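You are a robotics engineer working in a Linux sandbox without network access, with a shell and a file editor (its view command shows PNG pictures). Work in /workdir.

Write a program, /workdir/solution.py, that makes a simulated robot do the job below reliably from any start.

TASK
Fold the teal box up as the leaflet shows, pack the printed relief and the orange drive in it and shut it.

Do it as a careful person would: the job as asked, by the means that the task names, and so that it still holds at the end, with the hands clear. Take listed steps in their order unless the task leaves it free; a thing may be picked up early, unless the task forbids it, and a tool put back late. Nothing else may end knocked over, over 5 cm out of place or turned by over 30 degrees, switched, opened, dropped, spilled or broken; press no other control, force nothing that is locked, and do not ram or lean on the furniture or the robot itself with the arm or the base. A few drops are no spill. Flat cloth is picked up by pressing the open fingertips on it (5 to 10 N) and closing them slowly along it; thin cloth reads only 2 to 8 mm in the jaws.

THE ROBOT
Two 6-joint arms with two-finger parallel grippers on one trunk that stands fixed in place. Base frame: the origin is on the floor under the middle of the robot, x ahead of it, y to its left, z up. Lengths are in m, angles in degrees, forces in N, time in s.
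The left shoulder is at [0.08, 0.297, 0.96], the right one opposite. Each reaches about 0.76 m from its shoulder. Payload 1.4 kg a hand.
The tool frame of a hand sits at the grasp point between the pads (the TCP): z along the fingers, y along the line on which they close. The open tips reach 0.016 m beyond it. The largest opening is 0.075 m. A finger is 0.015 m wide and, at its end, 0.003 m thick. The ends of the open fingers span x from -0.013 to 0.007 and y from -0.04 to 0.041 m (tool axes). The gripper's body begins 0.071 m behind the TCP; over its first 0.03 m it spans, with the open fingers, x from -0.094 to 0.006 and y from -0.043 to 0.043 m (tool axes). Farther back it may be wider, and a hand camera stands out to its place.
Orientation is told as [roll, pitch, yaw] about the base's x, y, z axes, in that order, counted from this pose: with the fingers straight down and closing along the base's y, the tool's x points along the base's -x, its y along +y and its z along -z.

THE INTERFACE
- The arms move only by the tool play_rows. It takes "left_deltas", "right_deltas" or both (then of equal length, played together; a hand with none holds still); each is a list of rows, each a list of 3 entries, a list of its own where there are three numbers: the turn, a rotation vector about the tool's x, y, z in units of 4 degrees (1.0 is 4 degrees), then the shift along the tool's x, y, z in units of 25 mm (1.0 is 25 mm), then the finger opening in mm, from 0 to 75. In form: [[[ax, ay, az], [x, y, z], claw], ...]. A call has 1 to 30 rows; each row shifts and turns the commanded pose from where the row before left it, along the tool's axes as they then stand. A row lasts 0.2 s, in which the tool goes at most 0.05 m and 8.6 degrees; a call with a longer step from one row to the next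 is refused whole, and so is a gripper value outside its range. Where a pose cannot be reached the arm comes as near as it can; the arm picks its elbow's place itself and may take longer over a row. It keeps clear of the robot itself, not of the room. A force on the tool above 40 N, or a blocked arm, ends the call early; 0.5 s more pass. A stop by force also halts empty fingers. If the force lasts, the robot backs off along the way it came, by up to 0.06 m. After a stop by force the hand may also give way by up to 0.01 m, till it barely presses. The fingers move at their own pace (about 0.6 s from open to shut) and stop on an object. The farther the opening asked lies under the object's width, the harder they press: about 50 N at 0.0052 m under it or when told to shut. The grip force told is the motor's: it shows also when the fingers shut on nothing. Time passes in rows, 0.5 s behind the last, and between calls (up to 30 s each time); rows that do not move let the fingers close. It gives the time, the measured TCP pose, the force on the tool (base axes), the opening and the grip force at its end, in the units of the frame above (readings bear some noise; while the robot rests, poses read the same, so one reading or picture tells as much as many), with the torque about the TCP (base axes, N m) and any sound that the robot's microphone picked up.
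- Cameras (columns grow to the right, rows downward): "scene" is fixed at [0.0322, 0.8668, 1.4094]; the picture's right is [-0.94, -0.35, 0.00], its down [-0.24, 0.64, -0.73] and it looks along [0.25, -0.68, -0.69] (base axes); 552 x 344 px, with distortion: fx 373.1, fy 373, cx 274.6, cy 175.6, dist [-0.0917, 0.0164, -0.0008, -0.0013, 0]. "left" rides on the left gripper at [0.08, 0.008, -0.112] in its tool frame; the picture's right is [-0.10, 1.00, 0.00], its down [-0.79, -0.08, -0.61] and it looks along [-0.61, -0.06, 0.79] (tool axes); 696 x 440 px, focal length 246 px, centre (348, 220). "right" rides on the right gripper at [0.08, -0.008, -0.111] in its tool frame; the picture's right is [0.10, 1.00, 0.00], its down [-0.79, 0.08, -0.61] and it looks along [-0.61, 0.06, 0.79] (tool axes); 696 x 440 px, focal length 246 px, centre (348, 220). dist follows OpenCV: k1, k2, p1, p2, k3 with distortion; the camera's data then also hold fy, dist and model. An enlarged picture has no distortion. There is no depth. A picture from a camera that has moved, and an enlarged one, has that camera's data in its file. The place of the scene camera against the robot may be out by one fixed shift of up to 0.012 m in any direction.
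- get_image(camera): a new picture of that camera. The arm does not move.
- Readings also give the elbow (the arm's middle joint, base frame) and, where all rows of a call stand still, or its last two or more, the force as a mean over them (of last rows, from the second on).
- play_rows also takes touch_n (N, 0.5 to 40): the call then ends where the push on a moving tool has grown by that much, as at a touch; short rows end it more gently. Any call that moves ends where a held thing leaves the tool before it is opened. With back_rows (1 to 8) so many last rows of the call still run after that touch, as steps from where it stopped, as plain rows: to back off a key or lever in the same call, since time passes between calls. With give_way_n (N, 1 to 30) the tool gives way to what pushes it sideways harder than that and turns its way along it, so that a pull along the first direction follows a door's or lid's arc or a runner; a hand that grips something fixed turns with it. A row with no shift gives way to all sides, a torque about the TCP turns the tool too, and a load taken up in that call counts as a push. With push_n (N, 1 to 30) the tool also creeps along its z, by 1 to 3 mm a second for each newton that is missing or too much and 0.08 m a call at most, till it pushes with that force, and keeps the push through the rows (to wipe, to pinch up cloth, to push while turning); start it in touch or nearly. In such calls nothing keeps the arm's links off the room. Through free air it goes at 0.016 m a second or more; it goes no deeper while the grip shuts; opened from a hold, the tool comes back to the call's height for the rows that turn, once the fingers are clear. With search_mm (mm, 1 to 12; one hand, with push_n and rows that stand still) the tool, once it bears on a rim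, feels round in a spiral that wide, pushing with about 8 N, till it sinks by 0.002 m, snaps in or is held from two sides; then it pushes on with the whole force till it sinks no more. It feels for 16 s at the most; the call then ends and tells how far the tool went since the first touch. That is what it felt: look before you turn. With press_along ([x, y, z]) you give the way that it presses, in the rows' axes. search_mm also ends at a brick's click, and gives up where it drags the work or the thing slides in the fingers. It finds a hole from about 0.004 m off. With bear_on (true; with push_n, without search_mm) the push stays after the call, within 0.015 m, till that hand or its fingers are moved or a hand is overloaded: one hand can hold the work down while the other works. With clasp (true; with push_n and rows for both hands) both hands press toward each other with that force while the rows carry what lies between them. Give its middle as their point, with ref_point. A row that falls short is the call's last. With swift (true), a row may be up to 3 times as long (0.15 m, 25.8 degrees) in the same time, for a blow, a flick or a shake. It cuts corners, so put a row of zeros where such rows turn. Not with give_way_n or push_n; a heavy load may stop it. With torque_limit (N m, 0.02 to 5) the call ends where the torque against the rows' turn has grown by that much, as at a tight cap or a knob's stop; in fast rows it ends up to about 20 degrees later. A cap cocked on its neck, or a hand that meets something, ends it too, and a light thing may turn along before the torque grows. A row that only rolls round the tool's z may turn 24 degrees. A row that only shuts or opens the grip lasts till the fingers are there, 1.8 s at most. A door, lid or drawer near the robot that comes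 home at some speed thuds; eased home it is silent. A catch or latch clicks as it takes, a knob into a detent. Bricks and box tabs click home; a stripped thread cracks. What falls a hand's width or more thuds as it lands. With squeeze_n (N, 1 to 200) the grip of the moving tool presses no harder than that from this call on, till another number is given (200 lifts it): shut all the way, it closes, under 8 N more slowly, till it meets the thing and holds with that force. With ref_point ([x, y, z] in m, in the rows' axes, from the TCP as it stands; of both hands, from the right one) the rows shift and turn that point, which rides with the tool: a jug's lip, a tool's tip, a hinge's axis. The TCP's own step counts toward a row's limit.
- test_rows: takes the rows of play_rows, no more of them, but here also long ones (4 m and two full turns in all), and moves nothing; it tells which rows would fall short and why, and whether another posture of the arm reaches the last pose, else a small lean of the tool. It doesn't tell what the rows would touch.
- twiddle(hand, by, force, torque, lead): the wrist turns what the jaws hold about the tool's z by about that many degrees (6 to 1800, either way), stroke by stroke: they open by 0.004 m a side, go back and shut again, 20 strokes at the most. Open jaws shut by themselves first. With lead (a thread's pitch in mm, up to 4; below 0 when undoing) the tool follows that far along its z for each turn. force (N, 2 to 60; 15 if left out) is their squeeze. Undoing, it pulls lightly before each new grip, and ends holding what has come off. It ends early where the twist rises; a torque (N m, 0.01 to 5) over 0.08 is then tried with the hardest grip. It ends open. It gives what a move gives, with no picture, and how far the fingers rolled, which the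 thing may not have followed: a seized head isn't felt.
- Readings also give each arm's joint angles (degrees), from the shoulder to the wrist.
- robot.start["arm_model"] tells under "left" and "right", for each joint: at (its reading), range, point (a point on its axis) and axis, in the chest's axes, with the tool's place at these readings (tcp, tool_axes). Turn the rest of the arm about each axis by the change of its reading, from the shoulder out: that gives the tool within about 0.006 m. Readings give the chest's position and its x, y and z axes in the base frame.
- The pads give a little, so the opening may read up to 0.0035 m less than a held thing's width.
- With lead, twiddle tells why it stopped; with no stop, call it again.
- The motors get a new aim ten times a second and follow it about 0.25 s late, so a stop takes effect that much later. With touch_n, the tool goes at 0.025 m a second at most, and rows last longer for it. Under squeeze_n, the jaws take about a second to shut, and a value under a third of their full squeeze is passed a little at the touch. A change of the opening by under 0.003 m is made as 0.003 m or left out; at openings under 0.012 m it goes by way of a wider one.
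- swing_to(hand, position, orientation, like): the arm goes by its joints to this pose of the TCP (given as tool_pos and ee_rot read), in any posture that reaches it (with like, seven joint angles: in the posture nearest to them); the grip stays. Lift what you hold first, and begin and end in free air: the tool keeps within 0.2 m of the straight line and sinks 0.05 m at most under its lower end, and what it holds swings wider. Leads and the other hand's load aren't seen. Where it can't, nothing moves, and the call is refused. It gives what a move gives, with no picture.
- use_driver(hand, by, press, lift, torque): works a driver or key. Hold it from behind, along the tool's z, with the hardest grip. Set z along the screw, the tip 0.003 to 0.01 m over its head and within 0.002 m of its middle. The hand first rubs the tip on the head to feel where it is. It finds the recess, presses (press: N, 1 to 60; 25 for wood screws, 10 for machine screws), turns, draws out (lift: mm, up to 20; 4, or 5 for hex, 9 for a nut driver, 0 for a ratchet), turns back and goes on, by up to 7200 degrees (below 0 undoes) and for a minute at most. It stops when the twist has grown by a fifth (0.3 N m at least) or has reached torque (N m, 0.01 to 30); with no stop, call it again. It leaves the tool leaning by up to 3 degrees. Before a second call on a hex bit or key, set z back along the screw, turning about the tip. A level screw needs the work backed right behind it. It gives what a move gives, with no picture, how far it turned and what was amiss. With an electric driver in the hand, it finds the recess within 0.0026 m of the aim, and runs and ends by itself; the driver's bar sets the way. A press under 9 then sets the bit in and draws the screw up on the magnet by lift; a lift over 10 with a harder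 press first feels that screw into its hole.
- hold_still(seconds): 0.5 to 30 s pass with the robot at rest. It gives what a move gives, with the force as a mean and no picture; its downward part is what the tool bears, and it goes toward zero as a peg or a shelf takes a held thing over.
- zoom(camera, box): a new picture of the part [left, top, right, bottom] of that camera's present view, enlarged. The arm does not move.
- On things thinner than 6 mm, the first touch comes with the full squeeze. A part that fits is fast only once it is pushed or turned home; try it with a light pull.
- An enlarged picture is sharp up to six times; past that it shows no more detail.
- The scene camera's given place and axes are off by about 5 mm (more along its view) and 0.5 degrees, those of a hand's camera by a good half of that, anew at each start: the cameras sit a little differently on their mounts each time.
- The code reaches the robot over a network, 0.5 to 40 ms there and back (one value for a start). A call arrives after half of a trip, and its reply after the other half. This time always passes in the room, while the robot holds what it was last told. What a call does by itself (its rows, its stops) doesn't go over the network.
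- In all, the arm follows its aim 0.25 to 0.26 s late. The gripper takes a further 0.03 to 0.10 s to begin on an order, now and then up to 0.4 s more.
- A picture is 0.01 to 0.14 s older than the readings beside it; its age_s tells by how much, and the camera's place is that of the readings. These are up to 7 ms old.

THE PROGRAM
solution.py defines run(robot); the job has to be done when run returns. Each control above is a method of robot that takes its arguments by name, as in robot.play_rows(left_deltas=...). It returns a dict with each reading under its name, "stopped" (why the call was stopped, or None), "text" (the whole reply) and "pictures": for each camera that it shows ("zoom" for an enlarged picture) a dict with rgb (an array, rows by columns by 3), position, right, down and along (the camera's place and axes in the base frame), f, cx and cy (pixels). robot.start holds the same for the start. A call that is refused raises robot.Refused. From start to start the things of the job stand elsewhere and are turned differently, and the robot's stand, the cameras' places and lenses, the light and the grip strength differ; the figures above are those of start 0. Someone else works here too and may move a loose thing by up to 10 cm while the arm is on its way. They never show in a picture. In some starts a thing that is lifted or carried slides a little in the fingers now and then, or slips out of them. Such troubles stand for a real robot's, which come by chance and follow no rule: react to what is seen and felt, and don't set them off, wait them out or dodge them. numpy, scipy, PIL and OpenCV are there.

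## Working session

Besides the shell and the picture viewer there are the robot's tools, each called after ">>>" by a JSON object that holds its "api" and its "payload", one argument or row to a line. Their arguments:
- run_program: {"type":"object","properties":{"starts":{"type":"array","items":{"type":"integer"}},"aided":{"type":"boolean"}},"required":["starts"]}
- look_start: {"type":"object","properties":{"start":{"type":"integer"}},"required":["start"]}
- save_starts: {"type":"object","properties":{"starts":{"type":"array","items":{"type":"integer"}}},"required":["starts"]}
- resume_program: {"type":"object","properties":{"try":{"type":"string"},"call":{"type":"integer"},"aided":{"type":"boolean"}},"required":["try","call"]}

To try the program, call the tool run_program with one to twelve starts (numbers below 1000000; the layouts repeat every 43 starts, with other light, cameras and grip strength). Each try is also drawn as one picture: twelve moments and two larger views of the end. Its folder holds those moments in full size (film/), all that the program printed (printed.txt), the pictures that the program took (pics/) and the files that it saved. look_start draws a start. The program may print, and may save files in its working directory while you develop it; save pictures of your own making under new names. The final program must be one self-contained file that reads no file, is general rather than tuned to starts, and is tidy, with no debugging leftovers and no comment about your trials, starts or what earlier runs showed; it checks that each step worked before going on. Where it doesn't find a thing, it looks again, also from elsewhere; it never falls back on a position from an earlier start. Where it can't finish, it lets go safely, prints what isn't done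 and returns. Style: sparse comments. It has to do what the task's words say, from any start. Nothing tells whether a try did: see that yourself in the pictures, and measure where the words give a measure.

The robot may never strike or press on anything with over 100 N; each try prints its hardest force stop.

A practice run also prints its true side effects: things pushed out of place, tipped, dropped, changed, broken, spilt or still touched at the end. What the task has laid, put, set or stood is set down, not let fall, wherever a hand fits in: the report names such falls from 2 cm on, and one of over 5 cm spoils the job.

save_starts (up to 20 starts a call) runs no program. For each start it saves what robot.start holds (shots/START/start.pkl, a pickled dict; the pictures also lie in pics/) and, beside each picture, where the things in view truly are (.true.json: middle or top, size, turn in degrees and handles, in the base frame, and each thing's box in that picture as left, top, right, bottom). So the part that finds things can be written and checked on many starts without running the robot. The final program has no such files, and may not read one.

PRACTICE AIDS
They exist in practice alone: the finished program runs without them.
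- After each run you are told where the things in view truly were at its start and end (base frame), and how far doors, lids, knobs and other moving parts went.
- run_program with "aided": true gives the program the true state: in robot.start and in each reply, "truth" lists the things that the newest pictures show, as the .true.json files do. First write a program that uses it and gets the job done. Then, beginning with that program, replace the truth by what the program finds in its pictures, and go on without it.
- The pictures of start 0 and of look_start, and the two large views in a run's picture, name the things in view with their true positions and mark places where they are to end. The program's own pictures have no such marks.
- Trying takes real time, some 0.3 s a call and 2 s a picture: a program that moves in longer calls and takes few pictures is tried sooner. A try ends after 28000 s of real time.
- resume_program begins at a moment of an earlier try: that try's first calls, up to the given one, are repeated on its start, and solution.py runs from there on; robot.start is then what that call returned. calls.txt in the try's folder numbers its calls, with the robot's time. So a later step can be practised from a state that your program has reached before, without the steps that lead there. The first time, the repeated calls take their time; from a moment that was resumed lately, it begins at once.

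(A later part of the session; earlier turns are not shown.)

```bash
cd /workdir; cat src/h_front.py src/i_lid.py src/j_job.py
```

```text
from g_fold import *


def combinations(**ranges):
    return [dict(zip(ranges, values)) for values in itertools.product(*ranges.values())]


def on_front(front, top, inner, r, off=0):
    """A point of the inner wall, r from its hinge, across the front crease."""
    return [0, 1.5] + 42.9 * ray(front) + 6.8 * ray(front + top) + r * ray(front + top + inner) + off * ray(front + top + inner - 90)


class Builder(Folder):
    """Raises the front wall and rolls the inner wall over the ears."""

    def front_need(self, lean=12):
        c = Crease(self, self.right, [0, -86.6], [0, -1], -1, lean)
        way = [c.tips(-45, 72, -45, 70), c.tips(-7, 10, 0, 10, (0, -20)), c.tips(-7, 80, 0, 0), c.tips(30, 130, -45, 70)]
        return c.arm, way, corners((-15, 15), (-190,), (0,))

    def raise_front(self):
        """Bends the front wall, with the creased inner wall standing on it, until it stays half up."""
        c = Crease(self, self.left, [-12, -86.6], [0, -1], -1, room=46)
        for _ in range(7):
            front, top = self.angle('front'), self.angle('top')
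            if front > 38:
                return
            self.go(c.arm, c.tips(-30, 100, 0, 75))
            if front + top < 100:
                self.go(c.arm, c.tips(-4, 80, 0, 75), c.tips(-4, 14, 0, 75))
            self.pinch(c, 44.4, front, 96, 6, top=28 if front < 27 else 21)
            self.go(c.arm, raised(c.arm.goal, 80), c.tips(-30, 100, 0, 75))
            self.look(c.arm, combinations(front=range(0, 66, 3), top=(top - 8, top, top + 8)))
        raise Trouble('the front wall does not stay up')

    def work_to(self, c, *how, within=1.5, **more):
        """Takes the tips to a place on the box, leading the command until they arrive. The box follows the pinning hand."""
        way, pin = self.box[:3, :3] @ c.way, self.other(c.arm)
        for _ in range(4):
            self.go(c.arm, c.tips(how[0] + c.lead, *how[1:], outer=True, **more), pace=5)
            self.box, self.pinned = pose((pin.tip()[:3, 3] - self.pinned) * [1, 1, 0]) @ self.box, pin.tip()[:3, 3]
            miss = c.where()[1, 0] - how[0]
            if abs(miss) < within:
                break
            c.lead = np.clip(c.lead - 1.2 * miss, -20, 20)

    def roll_over(self, c, r=31):
        """The outer finger stands the wall up, the inner one brings the inner wall down over the ears."""
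        arm, front, curl = c.arm, self.angle('front'), self.angle('top', 'inner')

        def foot(front, height):
            return [0, 1.5] + height * ray(front) + 1.5 * ray(front - 90)

        def astride(front, height, slope):
            bend = min(slope - front, 90)
            span = foot(front, height) - on_front(front, bend, slope - front - bend, r, 1.5)
            return *foot(front, height), min(atan2(span[1], span[0]), 0), norm(span)

        c.lead, self.pinned, start = 0, self.other(arm).tip()[:3, 3], foot(front, 26) + [5, -5]
        roll, gap = (-45, 70) if curl > 90 else (-55, 75)
        self.go(arm, c.tips(*(start + 85 * ray(90 + roll)), roll, gap, outer=True), c.tips(*(start + 14 * ray(90 + roll)), roll, gap, outer=True))
        self.settle(arm, 2.5)
        self.go(arm, c.tips(*start, roll, gap, outer=True),
                *[c.tips(*foot(a, 26), roll, gap, (a - front) / 7 * ray(a + 90), outer=True) for a in np.linspace(front, 80, 4)], pace=6, squeeze_n=35)
        self.work_to(c, *foot(86, 26), roll, gap, (-5, 0))
        self.note(c, 'up')
        for height, slope, force in ((26, min(78 + curl, 175), (-5, 0)), (24, 170, (-2, -3)), (20, 185, (0, -6)), (16, 200, (0, -7)),
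                                     (13, 215, (-1, -7)), (8, 228, (-1, -6))):
            if slope >= min(78 + curl, 175):
                self.work_to(c, *astride(86, height, slope), force)
                self.note(c, slope)

    def clamp(self, c):
        """Closes the jaws low down on both walls. Rolling the hand lifts the tabs over the floor toward their slots."""
        arm = c.arm

        def low(roll, gap, shut=None, press=2):
            return c.tips(1.5 + c.lead, 3.5, roll, gap, (0, -press), outer=True, shut=shut)

        self.work_to(c, 1.5, 3, 0, 31, (0, -5), within=2.5)
        self.note(c, 'low')
        self.go(arm, *[low(0, gap, gap - 2) for gap in (27, 23, 19, 15, 12, 10)], *[low(0, 10, 0)] * 3, squeeze_n=55)
        self.note(c, 'clamp')
        for _ in range(4):
            if arm.opening > 11.5:
                self.go(arm, *[low(roll, arm.opening, 0) for roll in (-4, -8, -12, -12)])
                self.note(c, 'lift')
            if arm.opening > 11.5:
                gap = arm.opening + 3.5
                self.go(arm, *[low(roll, gap, None, 5) for roll in (-12, -12, -6, 0, 1, 1)], *[low(0, gap - 5, 0)] * 5)
                self.note(c, 'again')
        c.lead = 0
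        self.go(arm, c.tips(-8, 4, 0, arm.opening), *[c.tips(-18, 6, 0, 30)] * 3, c.tips(-18, 70, 0, 30), c.tips(20, 100, -20, 52))

    def seat(self, c):
        """Presses on the wall's top, so that the tabs click into their slots."""
        self.go(c.arm, *[c.tips(-6.5, 62, 0, 0)] * 2, c.tips(-6.5, 53, 0, 0))
        self.settle(c.arm)
        self.go(c.arm, *[c.tips(-6.5, 44, 0, 0, (0, -force)) for force in (0, 4, 8, 14, 20, 20)], pace=3)
        self.note(c, 'seat')
        self.go(c.arm, c.tips(-6.5, 46, 0, 0), c.tips(-6.5, 75, 0, 0), c.tips(20, 100, -20, 52))

    def fold_front(self):
        arm = self.right
        self.lift(arm, 120)
        self.park(arm)
        if self.angles.setdefault('front', 0) < 10:
            self.raise_flap('top', 70, 66, 145, 3)
        self.raise_front()
        lean = next((k for k in (0, 6, 12) if arm.margin(*self.front_need(k)[1]) > 10), 18)
        c, clicks = Crease(self, arm, [0, -86.6], [0, -1], -1, lean), self.clicks
        self.pin(self.left, 0, 70, 16, 18, 24, 3)
        self.travel(arm, c.tips(85, 95, -35, 52))
        self.look(arm)
        for _ in range(6):
            if self.angle('front') < 80:
                clicks = self.clicks
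                self.roll_over(c)
                self.clamp(c)
                self.angles.update({'front ear+': 90, 'front ear-': 90, 'side+': 88, 'side-': 88})
            else:
                self.seat(c)
            self.look(arm, combinations(front=range(42, 96, 6), top=(70,), inner=(0, 25, 45)) + combinations(front=(90,), top=(83,), inner=(96,)))
            if self.angle('front') > 80:
                self.angles.update(front=89.5, top=83, inner=96)
                if self.clicks > clicks:
                    self.lift(self.left, 100)
                    return
        raise Trouble('the front wall does not lock')
from h_front import *


def on_lid(back, lid, r, off=1.5):
    """A point of the lid, r from its hinge and `off` outside its middle, across the back crease."""
    return [0, 1.5] + 43 * ray(back) + r * ray(back + lid) + off * ray(back + lid - 90)


def ahead(p):
    """The same point across the front crease."""
    return np.array([-p[0] - 173.3, p[1]])


class Closer(Builder):
    """Swings the lid over and tucks its flap in."""

    def lid_needs(self):
        back, front = Crease(self, self.left, [42, 86.7], [0, 1], 1), Crease(self, self.right, [-18, -86.6], [0, -1], -1, 20)
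        middle = corners((0,), (0,), (0,))
        return ((self.left, [back.tips(215, 30, -36, 0), back.tips(-116, 107, -36, 0)], middle),
                (self.right, [front.tips(-46, 110, 2, 65), front.tips(-20, 46, 0, 25, (0, -10))], middle))

    def steady(self):
        """Holds the box by its front wall, leaning out of the flap's way."""
        c = Crease(self, self.right, [-18, -86.6], [0, -1], -1, 10)
        self.lift(c.arm, 100)
        self.travel(c.arm, c.tips(60, 110, -35, 52))
        self.look(c.arm)
        self.go(c.arm, c.tips(-5, 70, -35, 0), c.tips(-5, 54, -35, 0))
        self.settle(c.arm)
        self.go(c.arm, *[c.tips(-5, 43, -35, 0, (0, -force)) for force in (0, 0, 2, 5, 10)], pace=4)
        self.note(c, 'steady')

    def raise_lid(self):
        """Lifts the lid by its flap until it stays off the table."""
        c, flap = Crease(self, self.left, [0, 86.7], [0, 1], 1), self.angle('flap')

        def grip(t, r, gap, shut=None):
            roll = t + flap - 90
            return c.tips(*(on_lid(0.85 * t, 0.15 * t, 162.8, 0) + r * ray(t + flap) - gap / 2 * ray(roll)), roll, gap, shut=shut)

        self.travel(c.arm, grip(0, 85, 26))
        self.go(c.arm, grip(0, 42, 26))
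        self.settle(c.arm)
        self.go(c.arm, grip(0, 16, 26), pace=12)
        self.go(c.arm, *[grip(0, 16, 3, 0)] * 4, squeeze_n=12)
        self.note(c, 'grip')
        self.go(c.arm, *[grip(t, 16, 3, 0) for t in (5, 10, 20, 30, 40, 50, 58, 65, 50, 40, 28)], pace=19)
        self.go(c.arm, *[grip(28, 16, 30)] * 3, grip(28, 55, 30), c.tips(190, 170, -10, 30))

    def swing_lid(self):
        """Pushes the lid over from behind, until the wings are between the sides."""
        c = Crease(self, self.left, [42, 86.7], [0, 1], 1)

        def behind(back, lid):
            return c.tips(*(on_lid(back, lid, 164, 4) - 30 * ray(max(back + lid, 59))), -36, 0)

        self.go(c.arm, c.tips(235, 150, -15, 0), c.tips(245, 70, -28, 0), c.tips(215, 30, -36, 0), behind(13, 0))
        self.go(c.arm, *[behind(*k) for k in ((22, 2), (30, 4), (42, 7), (54, 9), (66, 11), (78, 12), (90, 14), (91, 25), (91, 35))], pace=15)
        self.note(c, 'upright')
        self.go(c.arm, *[behind(91, lid) for lid in (45, 55, 63)], pace=15)
        self.note(c, 'swung')
        self.angles.update({'back': 91, 'lid': 63})

    def tuck(self):
        """The right hand takes the lid over and bends the flap in; the left one backs the box."""
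        c, stop = Crease(self, self.right, [-18, -86.6], [0, -1], -1, 20), Crease(self, self.left, [-18, 86.7], [0, 1], 1)
        arm = c.arm

        def on(lid, up, roll, gap, force=0):
            return c.tips(*ahead(on_lid(90.5, lid, 141, 1.5 + up)), roll, gap, (0, -force))

        def astride(slope, flap, force=0):
            knee = on_lid(90.5, slope - 90.5, 162.8, 0)
            inner = ahead(knee - 22 * ray(slope) + 5.5 * ray(slope - 90))
            span = ahead(knee + 22 * ray(slope + flap) + 2.5 * ray(slope + flap - 90)) - inner
            return c.tips(*inner, atan2(span[1], span[0]), norm(span), -force * ray(180 - slope))

        lid = min(self.angle('back', 'lid') - 91, 66)
        self.go(arm, on(lid, 16, -18, 65))
        self.look(arm, ('lid', 45, 80), span=20)
        self.go(arm, on(lid, 16, -18, 65), on(68, 0, -18, 65), pace=10)
        self.note(c, 'take')
        self.go(stop.arm, raised(stop.arm.goal, 15), stop.tips(45, 100, -30, 0), stop.tips(35, 30, -12, 0), stop.tips(25, 6, -12, 0))
        self.settle(stop.arm)
        self.go(stop.arm, stop.tips(6, 5, -12, 0), stop.tips(6, -3, -12, 0), *[stop.tips(6, -2, -12, 0, (0, -k)) for k in (3, 8, 15)], pace=5)
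        self.note(stop, 'stop')
        self.go(arm, on(68, 2, 2, 65))
        self.look(arm, ('lid', 60, 78))
        rest = bent = min(self.angle('flap'), 70)
        self.go(arm, on(68, 2, 2, 65), astride(159, rest - 12))
        for flap, force in ((102, 4), (108, 5.5), (114, 7), (120, 8.5)):
            self.go(arm, *[astride(160, a, force * (a - rest) / (flap - rest)) for a in np.linspace(bent, flap, int((flap - bent) / 7) + 2)],
                    *[astride(slope, flap, force) for slope in (160, 163, 166, 169, 171)], squeeze_n=30)
            self.note(c, 'tuck')
            if arm.miss()[2] < 6:
                self.go(arm, on(81, 4, -30, 40), on(82, 3, -15, 36), on(90, 2, 0, 30, 2), *[on(90, 0, 0, 30, 8)] * 3, pace=6)
                self.note(c, 'pressed')
                self.hold(8)
                break
            self.go(arm, astride(166, flap, force), astride(160, flap, force))
            bent = flap
        else:
            self.go(arm, astride(159, rest - 12), on(68, 2, 2, 65))
        self.go(stop.arm, stop.tips(8, 0, -12, 0), stop.tips(16, 5, -12, 0), stop.tips(50, 60, -12, 0), stop.tips(90, 130, -12, 0))
        self.go(arm, arm.goal, raised(arm.goal, 30), on(55, 25, -10, 65), pace=10)

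    def shut(self):
        left, right = self.arms
        for _ in range(5):
            slope = self.angle('back', 'lid')
            if slope > 174:
                return
            if slope < 125:
                self.steady()
                if slope < 10:
                    self.lift(left, 100)
                    self.travel(left, self.crease('flap')[0].tips(-45, 75, 0, 75))
                    self.look(left, ('flap', 30, 100))
                    self.raise_lid()
                    self.look(left, combinations(back=range(0, 45, 3), lid=(0, 6)))
                    if self.angle('back', 'lid') < 10:
                        self.lift(right, 100)
                        continue
                self.swing_lid()
                out = -self.box[:3, 1]
                self.go(right, right.goal, *[pose(k * out + h * Z) @ right.goal for k, h in ((10, 8), (50, 30), (60, 90))])
            self.tuck()
            self.hold(3)
            self.look(right, combinations(back=(78, 84, 89), lid=range(45, 97, 3)))
        raise Trouble('the lid does not stay shut')
from i_lid import *


class Job(Closer):

    def prepare(self):
        views = self.find_box()
        self.park(self.right)
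        self.calibrate(self.left, views)
        self.park(self.left)
        self.calibrate(self.right, [])
        self.survey()

    def fold_sides(self):
        names = ['side+', 'side-', 'wing+', 'wing-']
        for k, name in enumerate(names[:2]):
            if self.angle(name) < 78:
                self.stage(*map(self.flap_need, names[k:]), self.front_need(), within=None if self.angles else 10)
                self.park(self.right)
                self.raise_flap(name, 84, 82, 138, 8, 20)

    def tuck_ears(self):
        self.stage(self.front_need(), self.flap_need('top'))
        self.fold_ears(1, 88, 163, 4)
        self.fold_ears(-1, 80, 152, 3)

    def build_front(self):
        self.lift(self.left, 120)
        self.park(self.left)
        self.search(self.things)
        self.clear([self.box])
        self.fold_front()

    def crease_lid(self):
        self.lift(self.right, 120)
        self.park(self.right)
        for name, *how in (('wing+', 88, 87, 161, 8), ('wing-', 88, 87, 163, 8), ('flap', 48, 48, 105, 2)):
            if self.angle(name) < how[0]:
                self.stage(self.flap_need(name), self.flap_need('wing-'), self.pack_need(), *self.lid_needs())
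                self.raise_flap(name, *how)

    def slots(self):
        return [self.box @ pose([u, 2, 3], rot(Z, 90)) for u in (33, -33)]

    def pack_need(self):
        return self.right, [raised(self.grip(self.slots()[0], 35), h) for h in (0, 65)], corners((0,), (0,), (0,))

    def packed(self, thing):
        u, v, _ = np.abs(apply(inv(self.box), apply(thing.pose, thing.corners)) - [0, 2, 0]).max(0)
        return max(u, v) < 69

    def inspect(self):
        """Looks into the box from above."""
        arm = self.left
        self.lift(arm, 130)
        self.travel(arm, self.facing(arm, apply(self.box, [0, 25, 150]), -8), 75)
        self.look(arm)
        pic, inside = self.picture(arm), norm(Ground.GRID - self.box[:3, 3], axis=2) < 75
        for thing in self.things:
            found = thing.find(pic, arm.eye(), inside, 3)
            self.note(None, thing, found)
            if found:
                thing.pose = found[2]
            elif self.packed(thing):
                thing.pose = None
        self.park(arm)
        self.search([thing for thing in self.things if thing.pose is None])

    def pack(self):
        self.stage(self.pack_need(), *self.lid_needs())
        self.inspect()
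        for _ in range(12):
            loose = [thing for thing in self.things if not self.packed(thing)]
            if not loose:
                return
            thing = min(loose, key=lambda thing: thing.pose[0, 3])
            self.locate(thing)
            free = [Q for Q in self.slots() if thing.distance(Q, self.others(thing)) > 3]
            if self.carry(thing, free, (30, 35, 25, 40), 58):
                self.lift(self.right, 120)
                self.park(self.right)
                self.inspect()
            else:
                self.shift_aside(thing, [self.box])
        raise Trouble('the things are not in the box')

    def recover(self):
        """Sets down what is held, and draws both hands back."""
        for arm in self.arms[::-1]:
            try:
                arm.goal = arm.tip(arm.meant)
                if arm is self.right and self.held and arm.opening > 45:
                    self.bring(*self.held, 62)
                    self.put(self.held[0])
                self.held = None
                self.go(arm, *[aim(arm.goal, min(arm.opening + 8, 75))] * 2, arm.goal @ pose(-55 * Z), pace=12)
                self.lift(arm, 150)
                self.park(arm)
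            except Trouble as trouble:
                print('While drawing back:', trouble)

    def work(self):
        steps = [(self.prepare, 'find the box and the things'), (self.fold_sides, 'raise the sides'),
                 (self.tuck_ears, 'fold the ears in'), (self.build_front, 'roll the front wall over'),
                 (self.crease_lid, 'raise the wings and the flap'), (self.pack, 'pack the relief and the drive'),
                 (self.shut, 'shut the lid')]
        for k, (step, _) in enumerate(steps):
            for _ in range(4):
                try:
                    step()
                    break
                except Trouble as trouble:
                    print('Trouble:', trouble)
                    self.recover()
            else:
                print('Not done:', '; '.join(words for _, words in steps[k:]))
                return
        for arm in self.arms:
            self.lift(arm, 130)
            self.park(arm)
        print('The box is folded, packed and shut.')


def run(robot):
    Job(robot).work()
```

```bash
cd /workdir; cat dev.py; cat solution.py; cat st/once.py; ls st; cat chk.sh mall.sh
```

```text
import sys,glob,pickle,json,time
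sys.path.insert(0,'/workdir/src')
import importlib,os
top=importlib.import_module(sorted(os.path.basename(f)[:-3] for f in glob.glob('/workdir/src/?_*.py'))[-1])
globals().update({k:v for k,v in vars(top).items() if not k.startswith('__')})
np.set_printoptions(linewidth=200,suppress=True,precision=1)
import builtins
_print=builtins.print
def print(*a,**k):
    if '/runs/' in os.getcwd():
        with open('log.txt','a') as f: _print(*a,**k,file=f)
    else: _print(*a,**k)
def both(*a,**k):
    if '/runs/' in os.getcwd(): print(*a,**k)
    _print(*[str(x)[:90] for x in a],**k)
top.print=both
NM={'front wall':'front','wall top':'top','inner wall':'inner','back wall':'back','lid':'lid','lid flap':'flap','left side':'side-','right side':'side+','left front ear':'front ear-','right front ear':'front ear+','left back ear':'back ear-','right back ear':'back ear+','left lid wing':'wing-','right lid wing':'wing+'}
SH={k:(''.join(w[0] for w in k.rstrip('+-').split())+k[-1] if k[-1] in'+-' else k[:3]) for k in NM.values()}
Base=Job
class Dev(Base):
    n=0
    def __init__(s,robot):
        s.truth={};s.tr={};s.absorb(robot.start);s.mock=type(robot).__name__=='Mock';s.clock=0;super().__init__(robot)
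    def absorb(s,r):
        for t in r.get('truth',[]):
            k=t['name'].replace('teal box ','');s.truth[k]=t
            if k in NM: s.tr[NM[k]]=t['now']
    def call(s,name,**k):
        r=super().call(name,**k);s.absorb(r);s.n+=1;s.clock=r.get('clock',s.clock)
        if r.get('stopped') or 'out of reach' in r.get('text',''): print(s.n,'STOP',(r.get('stopped') or r['text'][r['text'].find('out of reach')-11:])[:200])
        if r.get('heard'): print(s.n,'SOUND',r['heard'])
        s.save()
        return r
    def trueB(s): t=s.truth['teal box'];return np.array([t['centre'][0]*1000,t['centre'][1]*1000,t['yaw']])
    def ang(s,*names): return ' '.join('%s=%.0f'%(SH[k],s.tr[k]) for k in (names or s.tr) if k in s.tr and abs(s.tr[k])>.5)
    def look(s,arm,*scans,**k):
        if s.mock: s.n+=1;return s.robot.look(s,arm,scans)
        f=super().look(arm,*scans,**k)
        names=[x for sc in scans for x in([sc[0]] if isinstance(sc,tuple) else sc[0])]
        names+=[k for k in s.tr if k not in names and abs(s.tr[k]-s.angle(k))>5]
        print(s.n,'look',arm.hand[0],f['count'],'%.2f'%f['share'],flat(s.box),flat(s.box)-s.trueB() if s.truth else '',' '.join('%s=%.0f/%.0f'%(SH[k],s.angle(k),s.tr.get(k,-1)) for k in names))
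        s.save()
        return f
    def st(s,c,tag,*names):
        a=c.arm;w=c.where()
        print(s.n,tag,'in',w[0],'out',w[1],'F',a.force,'gap %.1f %.0f'%(a.opening,a.grip),s.ang(*names))
    def note(s,c,tag,*names):
        if isinstance(tag,Thing):
            f=names[0];t=s.truth.get('printed relief' if tag.name=='relief' else 'orange drive')
            d=flat(f[2])-[t['centre'][0]*1000,t['centre'][1]*1000,t['yaw']] if f and t else np.zeros(3);d[2]=wrap(d[2],180)
            print(s.n,'spy',tag.name,f and '%.2f %.2f %s %s'%(f[0],f[1],flat(f[2]),d))
        elif c: s.st(c,tag,*s.changed())
        else: print(s.n,tag,s.ang(*s.changed()))
    def changed(s):
        last=s.__dict__.setdefault('last',{});ch=[k for k in s.tr if abs(s.tr[k]-last.get(k,0))>1.5];last.update({k:s.tr[k] for k in ch});return ch or ['none']
    def save(s):
        keep=s.__dict__.pop("changed",None)
        try: s.save0()
        finally:
            if keep: s.changed=keep
    def save0(s):
        if not s.mock: pickle.dump({k:(v if k!='views' else []) for k,v in s.__dict__.items() if k not in('robot','ground')},open('state%d.pkl'%s.n,'wb'))
        if not s.mock and getattr(s,'ground',None) and not os.path.exists('ground.pkl'): pickle.dump(s.ground,open('ground.pkl','wb'))
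    def sight(s,arm,yaws,pic=None):
        if s.mock and pic is None: return dict(T=inv(s.box)@arm.eye(),H=np.eye(6)*1000,count=200,share=1)
        f=super().sight(arm,yaws,pic);print(s.n,'sight',f and (f['count'],round(f['share'],2)));return f
    def shot(s,w=60,p=None):
        c=s.robot.start['pictures'].get('scene') if not hasattr(s,'cam0') else s.cam0
        pic=Picture(dict(c,rgb=np.zeros((8,8,3),'u1')));x,y=pic.project(pic.T,s.box[:3,3] if p is None else p)
        x=np.clip(x,w,552-w);y=np.clip(y,w*.62,344-w*.62)
        return s.call('zoom',camera='scene',box=[int(x-w),int(y-w*.62),int(x+w),int(y+w*.62)])
def traced(name):
    def f(s,*a,**k):
        print(s.n,'>>',name,*[x.name if isinstance(x,Thing) else x if isinstance(x,str) else flat(x) for x in a if isinstance(x,(Thing,str)) or getattr(x,'shape',0)==(4,4)],'t=%.0f'%s.clock);s.save()
        r=getattr(Base,name)(s,*a,**k)
        if name=='survey': print('ground',s.ground.edge,s.ground.end,[next((x for x in range(400,900,5) if s.ground.room(np.array([[x,y,TABLE]]))<=0),0) for y in (-100,20,170,360)])
        return r
    setattr(Dev,name,f)
for k in 'survey fold_sides tuck_ears build_front crease_lid pack shut recover drag pull take put raise_flap raise_front roll_over seat steady raise_lid swing_lid tuck'.split(): traced(k)
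def rundir(run): return glob.glob('/workdir/runs/%03d_start%d'%run if isinstance(run,tuple) else '/workdir/runs/%03d_*'%run)[0]
def back(robot,run,n):
    s=Dev.__new__(Dev);s.__dict__=pickle.load(open(rundir(run)+'/state%d.pkl'%n,'rb'));s.robot=robot;s.mock=type(robot).__name__=='Mock'
    g=rundir(run)+'/ground.pkl';s.ground=pickle.load(open(g,'rb')) if os.path.exists(g) else None
    s.cam0=pickle.load(open('/workdir/shots/%d/start.pkl'%(int(rundir(run).split('start')[1])%43),'rb'))['pictures']['scene'];s.cam0['rgb']=None
    if s.mock and hasattr(robot,'sync'): robot.sync(s)
    return s
def getpic(f):
    p=json.load(open(f+'.json'));p['rgb']=cv2.imread(f+'.png')[:,:,::-1].copy();return p
def balls(a):
    T=a.goal;g=a.gap/2;B=[]
    for sy in (1,-1):
        for h,r,xs in ((4,5,(0,)),(14,7,(-1,-11)),(28,8,(-2,-14,-26)),(44,11,(-5,-22,-40)),(62,14,(-8,-32,-56,-78))): B+=[(x,sy*(g+r*.6),-h,r) for x in xs]
    B+=[(x,y,-100,20) for x in (-12,-44,-76) for y in (-30,0,30)]+[(-44,0,z,36) for z in (-135,-170,-205)]+[(80,0,-128,22),(45,0,-140,12),(10,0,-150,12)]
    B=np.array(B,float);F,P,A=a.chain(a.meant)
    arm=[np.r_[P[3],50],np.r_[P[4],45]]+[np.r_[P[3]+(P[2]-P[3])*t,42] for t in (.25,.5,.75,1)]
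    return np.vstack([np.c_[apply(T,B[:,:3]),B[:,3]],arm])
def apart(s):
    A,C=balls(s.left),balls(s.right);return (norm(A[:,None,:3]-C[:,:3],axis=2)-A[:,None,3]-C[:,3]).min()
def find(robot,cands):
    if type(robot).__name__=='Mock': return back(robot,*next((c for c in cands if c[0][1]==int(sys.argv[1])),cands[0]))
    p=np.array(robot.start['left_tool_pos'])*1000;q=np.array(robot.start['right_tool_pos'])*1000
    def d(c):
        b=back(robot,*c);return norm(b.left.chain(b.left.q)[0][:3,3]-p)+norm(b.right.chain(b.right.q)[0][:3,3]-q)
    return back(robot,*min(cands,key=d))
import sys; sys.path.insert(0,'/workdir')
from dev import *
class Quit(Exception): pass
old=Dev.recover;count=[]
def quit(s):
    count.append(1)
    if len(count)>2: raise Quit()
    old(s)
def run(robot):
    Dev.recover=quit
    try: Dev(robot).work()
    except Quit: pass
import sys; sys.path.insert(0,'/workdir')
from dev import *
class Quit(Exception): pass
def quit(s): raise Quit()
def run(robot):
    Dev.recover=quit
    try: Dev(robot).work()
    except Quit: pass
cal13.pkl
drag13.pkl
e_fold_old.py
front66.py
full.py
lid80.py
once.py
pin13.pkl
pin13b.pkl
side13.pkl
side13b.pkl
side13c.pkl
src_099
src_1500
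tuck81.py
twice.py
wing13.pkl
x091.py
python3 mock2.py ${1:-13} $2 2>&1| grep -E "Error|Refused|^time|Trouble|Stopped|line [0-9]+, in|not done" | tail -8
for s in ${@:-$(seq 0 31)}; do echo $s; done | OMP_NUM_THREADS=1 OPENBLAS_NUM_THREADS=1 xargs -P2 -I{} sh -c 'timeout 250 python3 mock2.py {} > mk/{}.txt 2>&1'
for s in ${@:-$(seq 0 31)}; do echo "$s: drag $(grep -c '>> drag' mk/$s.txt) take $(grep -c '>> take' mk/$s.txt) pull $(grep -c '>> pull' mk/$s.txt) $(grep -E 'Error|Trouble|Not done' mk/$s.txt | sort -u | cut -c1-60| tr '\n' '|') $(grep '^time' mk/$s.txt | sed 's/np.int64//g; s/[(),:{}'"'"']//g' | cut -c1-230)"; done
```

```bash
cd /workdir; grep -n ">> pack" -A70 runs/104_start18/printed.txt | cut -c1-170 | head -90; grep -n "STOP" runs/104_start17/printed.txt | head
```

```text
165:474 >> pack t=793
166-477 look l 222 0.88 [379.1 151.5   2. ] [-13.9   5.5  -0. ] 
167-478 spy relief None
168-478 spy drive None
169-483 spy relief 0.96 1.00 [ 333. -212.    2.] [-5.  4.  0.]
170-483 >> take relief [ 335.  -211.9 -178. ] t=803
171-486 spy relief 0.68 1.00 [ 354. -212.    2.] [16.  4.  0.]
172-491 look l 213 0.87 [380.4 150.5   2.2] [-12.6   4.5   0.2] 
173-492 spy relief None
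174-492 spy drive None
175-497 spy relief 0.97 1.00 [ 331. -212.    1.] [-7.  4. -1.]
176-497 >> take relief [ 333. -212. -179.] t=819
177-500 spy relief 0.90 1.00 [ 334. -212.    2.] [-4.  4.  0.]
178-503 STOP stopped in row 1 (right hand): the force on the tool passed its limit at 41 N (the readings are from after the stop) (hand on the robot's body); the commande
179-Trouble: a move was cut short: stopped in row 1 (right hand): the force on the tool passed its limit at 41 N (the readings are from after the stop) (hand on the robot
180-503 >> recover t=825
181:510 >> pack t=834
182-513 look l 237 0.89 [380.1 151.3   2.4] [-12.9   5.3   0.4] 
183-514 spy relief None
184-514 spy drive None
185-519 spy relief 0.96 1.00 [ 333. -212.    2.] [-5.  4.  0.]
186-519 >> take relief [ 335.  -211.9 -178. ] t=844
187-522 spy relief 0.69 1.00 [ 353. -212.    2.] [15.  4.  0.]
188-529 >> put [347.  153.9 -87.6] t=859
189-538 look l 217 0.86 [380.9 149.3   2.8] [-12.1   6.3   0.8] 
190-539 spy relief 1.00 1.00 [348. 133.  92.] [-13.   6.   0.]
191-539 spy drive None
192-544 spy relief 0.95 1.00 [352. 139.  91.] [-9. 12. -1.]
193-544 >> take relief [352.  141.3 -89. ] t=884
194-547 spy relief 0.82 1.00 [345. 192.  93.] [-16.  65.   1.]
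195-552 look l 217 0.88 [380.5 149.2   2.6] [-12.5   6.2   0.6] 
196-553 spy relief 1.00 1.00 [348. 132.  93.] [-13.   5.   1.]
197-553 spy drive None
198-558 spy relief 0.95 1.00 [351. 139.  92.] [-10.  12.   0.]
199-558 >> take relief [350.9 141.3 -88. ] t=907
200-561 spy relief 0.82 1.00 [345. 193.  93.] [-16.  66.   1.]
201-566 look l 209 0.85 [380.3 148.6   2.6] [-12.7   5.6   0.6] 
202-567 spy relief 1.00 1.00 [348. 132.  92.] [-13.   5.   0.]
203-567 spy drive None
204-573 spy relief 0.94 1.00 [351. 140.  92.] [-10.  13.   0.]
205-573 >> take relief [350.9 142.3 -88. ] t=930
206-576 spy relief 0.80 1.00 [346. 194.  92.] [-15.  67.   0.]
207-581 look l 223 0.90 [380.3 148.7   2.7] [-12.7   5.7   0.7] 
208-582 spy relief 1.00 1.00 [348. 132.  92.] [-13.   5.   0.]
209-582 spy drive None
210-587 spy relief 0.94 1.00 [352. 139.  91.] [-9. 12. -1.]
211-587 >> take relief [352.  141.3 -89. ] t=952
212-591 spy relief 0.82 1.00 [345. 195.  92.] [-16.  68.   0.]
213-596 look l 218 0.89 [380.5 148.4   2.6] [-12.5   5.4   0.6] 
214-597 spy relief 1.00 1.00 [348. 133.  92.] [-13.   6.   0.]
215-597 spy drive None
216-603 spy relief 0.94 1.00 [351. 139.  92.] [-10.  12.   0.]
217-603 >> take relief [350.9 141.3 -88. ] t=976
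218-606 spy relief 0.80 1.00 [345. 196.  91.] [-16.  69.  -1.]
219-611 look l 217 0.88 [380.2 148.9   2.5] [-12.8   5.9   0.5] 
220-612 spy relief 1.00 1.00 [348. 133.  92.] [-13.   6.   0.]
221-612 spy drive None
222-618 spy relief 0.95 1.00 [352. 140.  92.] [-9. 13.  0.]
223-618 >> take relief [351.9 142.3 -88. ] t=999
224-621 spy relief 0.83 1.00 [346. 190.  92.] [-15.  63.   0.]
225-627 look l 220 0.88 [380.1 149.1   2.7] [-12.9   6.1   0.7] 
226-628 spy relief 1.00 1.00 [348. 133.  92.] [-13.   6.   0.]
227-628 spy drive None
228-633 spy relief 0.94 1.00 [351. 139.  92.] [-10.  12.   0.]
229-633 >> take relief [350.9 141.3 -88. ] t=1022
230-636 spy relief 0.79 1.00 [346. 198.  91.] [-15.  71.  -1.]
231-641 look l 222 0.86 [380.1 148.9   2.6] [-12.9   5.9   0.6] 
232-642 spy relief 1.00 1.00 [348. 132.  93.] [-13.   5.   1.]
233-642 spy drive None
234-647 spy relief 0.95 1.00 [351. 140.  92.] [-10.  13.   0.]
235-647 >> take relief [350.9 142.3 -88. ] t=1045
236-650 spy relief 0.80 1.00 [345. 196.  92.] [-16.  69.   0.]
237-655 look l 228 0.89 [380.  148.2   2.5] [-13.    5.2   0.5] 
238-656 spy relief 1.00 1.00 [347. 131.  92.] [-14.   4.   0.]
239-656 spy drive None
240-662 spy relief 0.94 1.00 [351. 140.  93.] [-10.  13.   1.]
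241-662 >> take relief [350.9 142.3 -87. ] t=1068
242-665 spy relief 0.82 1.00 [346. 192.  92.] [-15.  65.   0.]
243-670 look l 219 0.87 [380.1 149.    2.5] [-12.9   6.    0.5] 
244-671 spy relief 1.00 1.00 [348. 133.  93.] [-13.   6.   1.]
245-671 spy drive None
246-676 spy relief 0.95 1.00 [352. 139.  92.] [-9. 12.  0.]
247-676 >> take relief [351.9 141.3 -88. ] t=1090
248-679 spy relief 0.82 1.00 [345. 192.  92.] [-16.  65.   0.]
249-684 look l 221 0.87 [380.7 148.5   2.6] [-12.3   5.5   0.6] 
250-685 spy relief 1.00 1.00 [348. 132.  92.] [-13.   5.   0.]
251-685 spy drive None
--
260:708 >> pack t=1138
261-711 look l 213 0.84 [380.  148.6   2.7] [-13.    5.6   0.7] 
133:421 STOP stopped in row 2 (right hand): the held thing left the tool; the commanded pose is now the measured one
135:426 STOP stopped in row 2 (right hand): the held thing left the tool; the commanded pose is now the measured one
147:457 STOP stopped in row 12 (left hand): the force on the tool passed its limit at 40 N (the readings are from after the stop); the commanded pose is now the measured one
```

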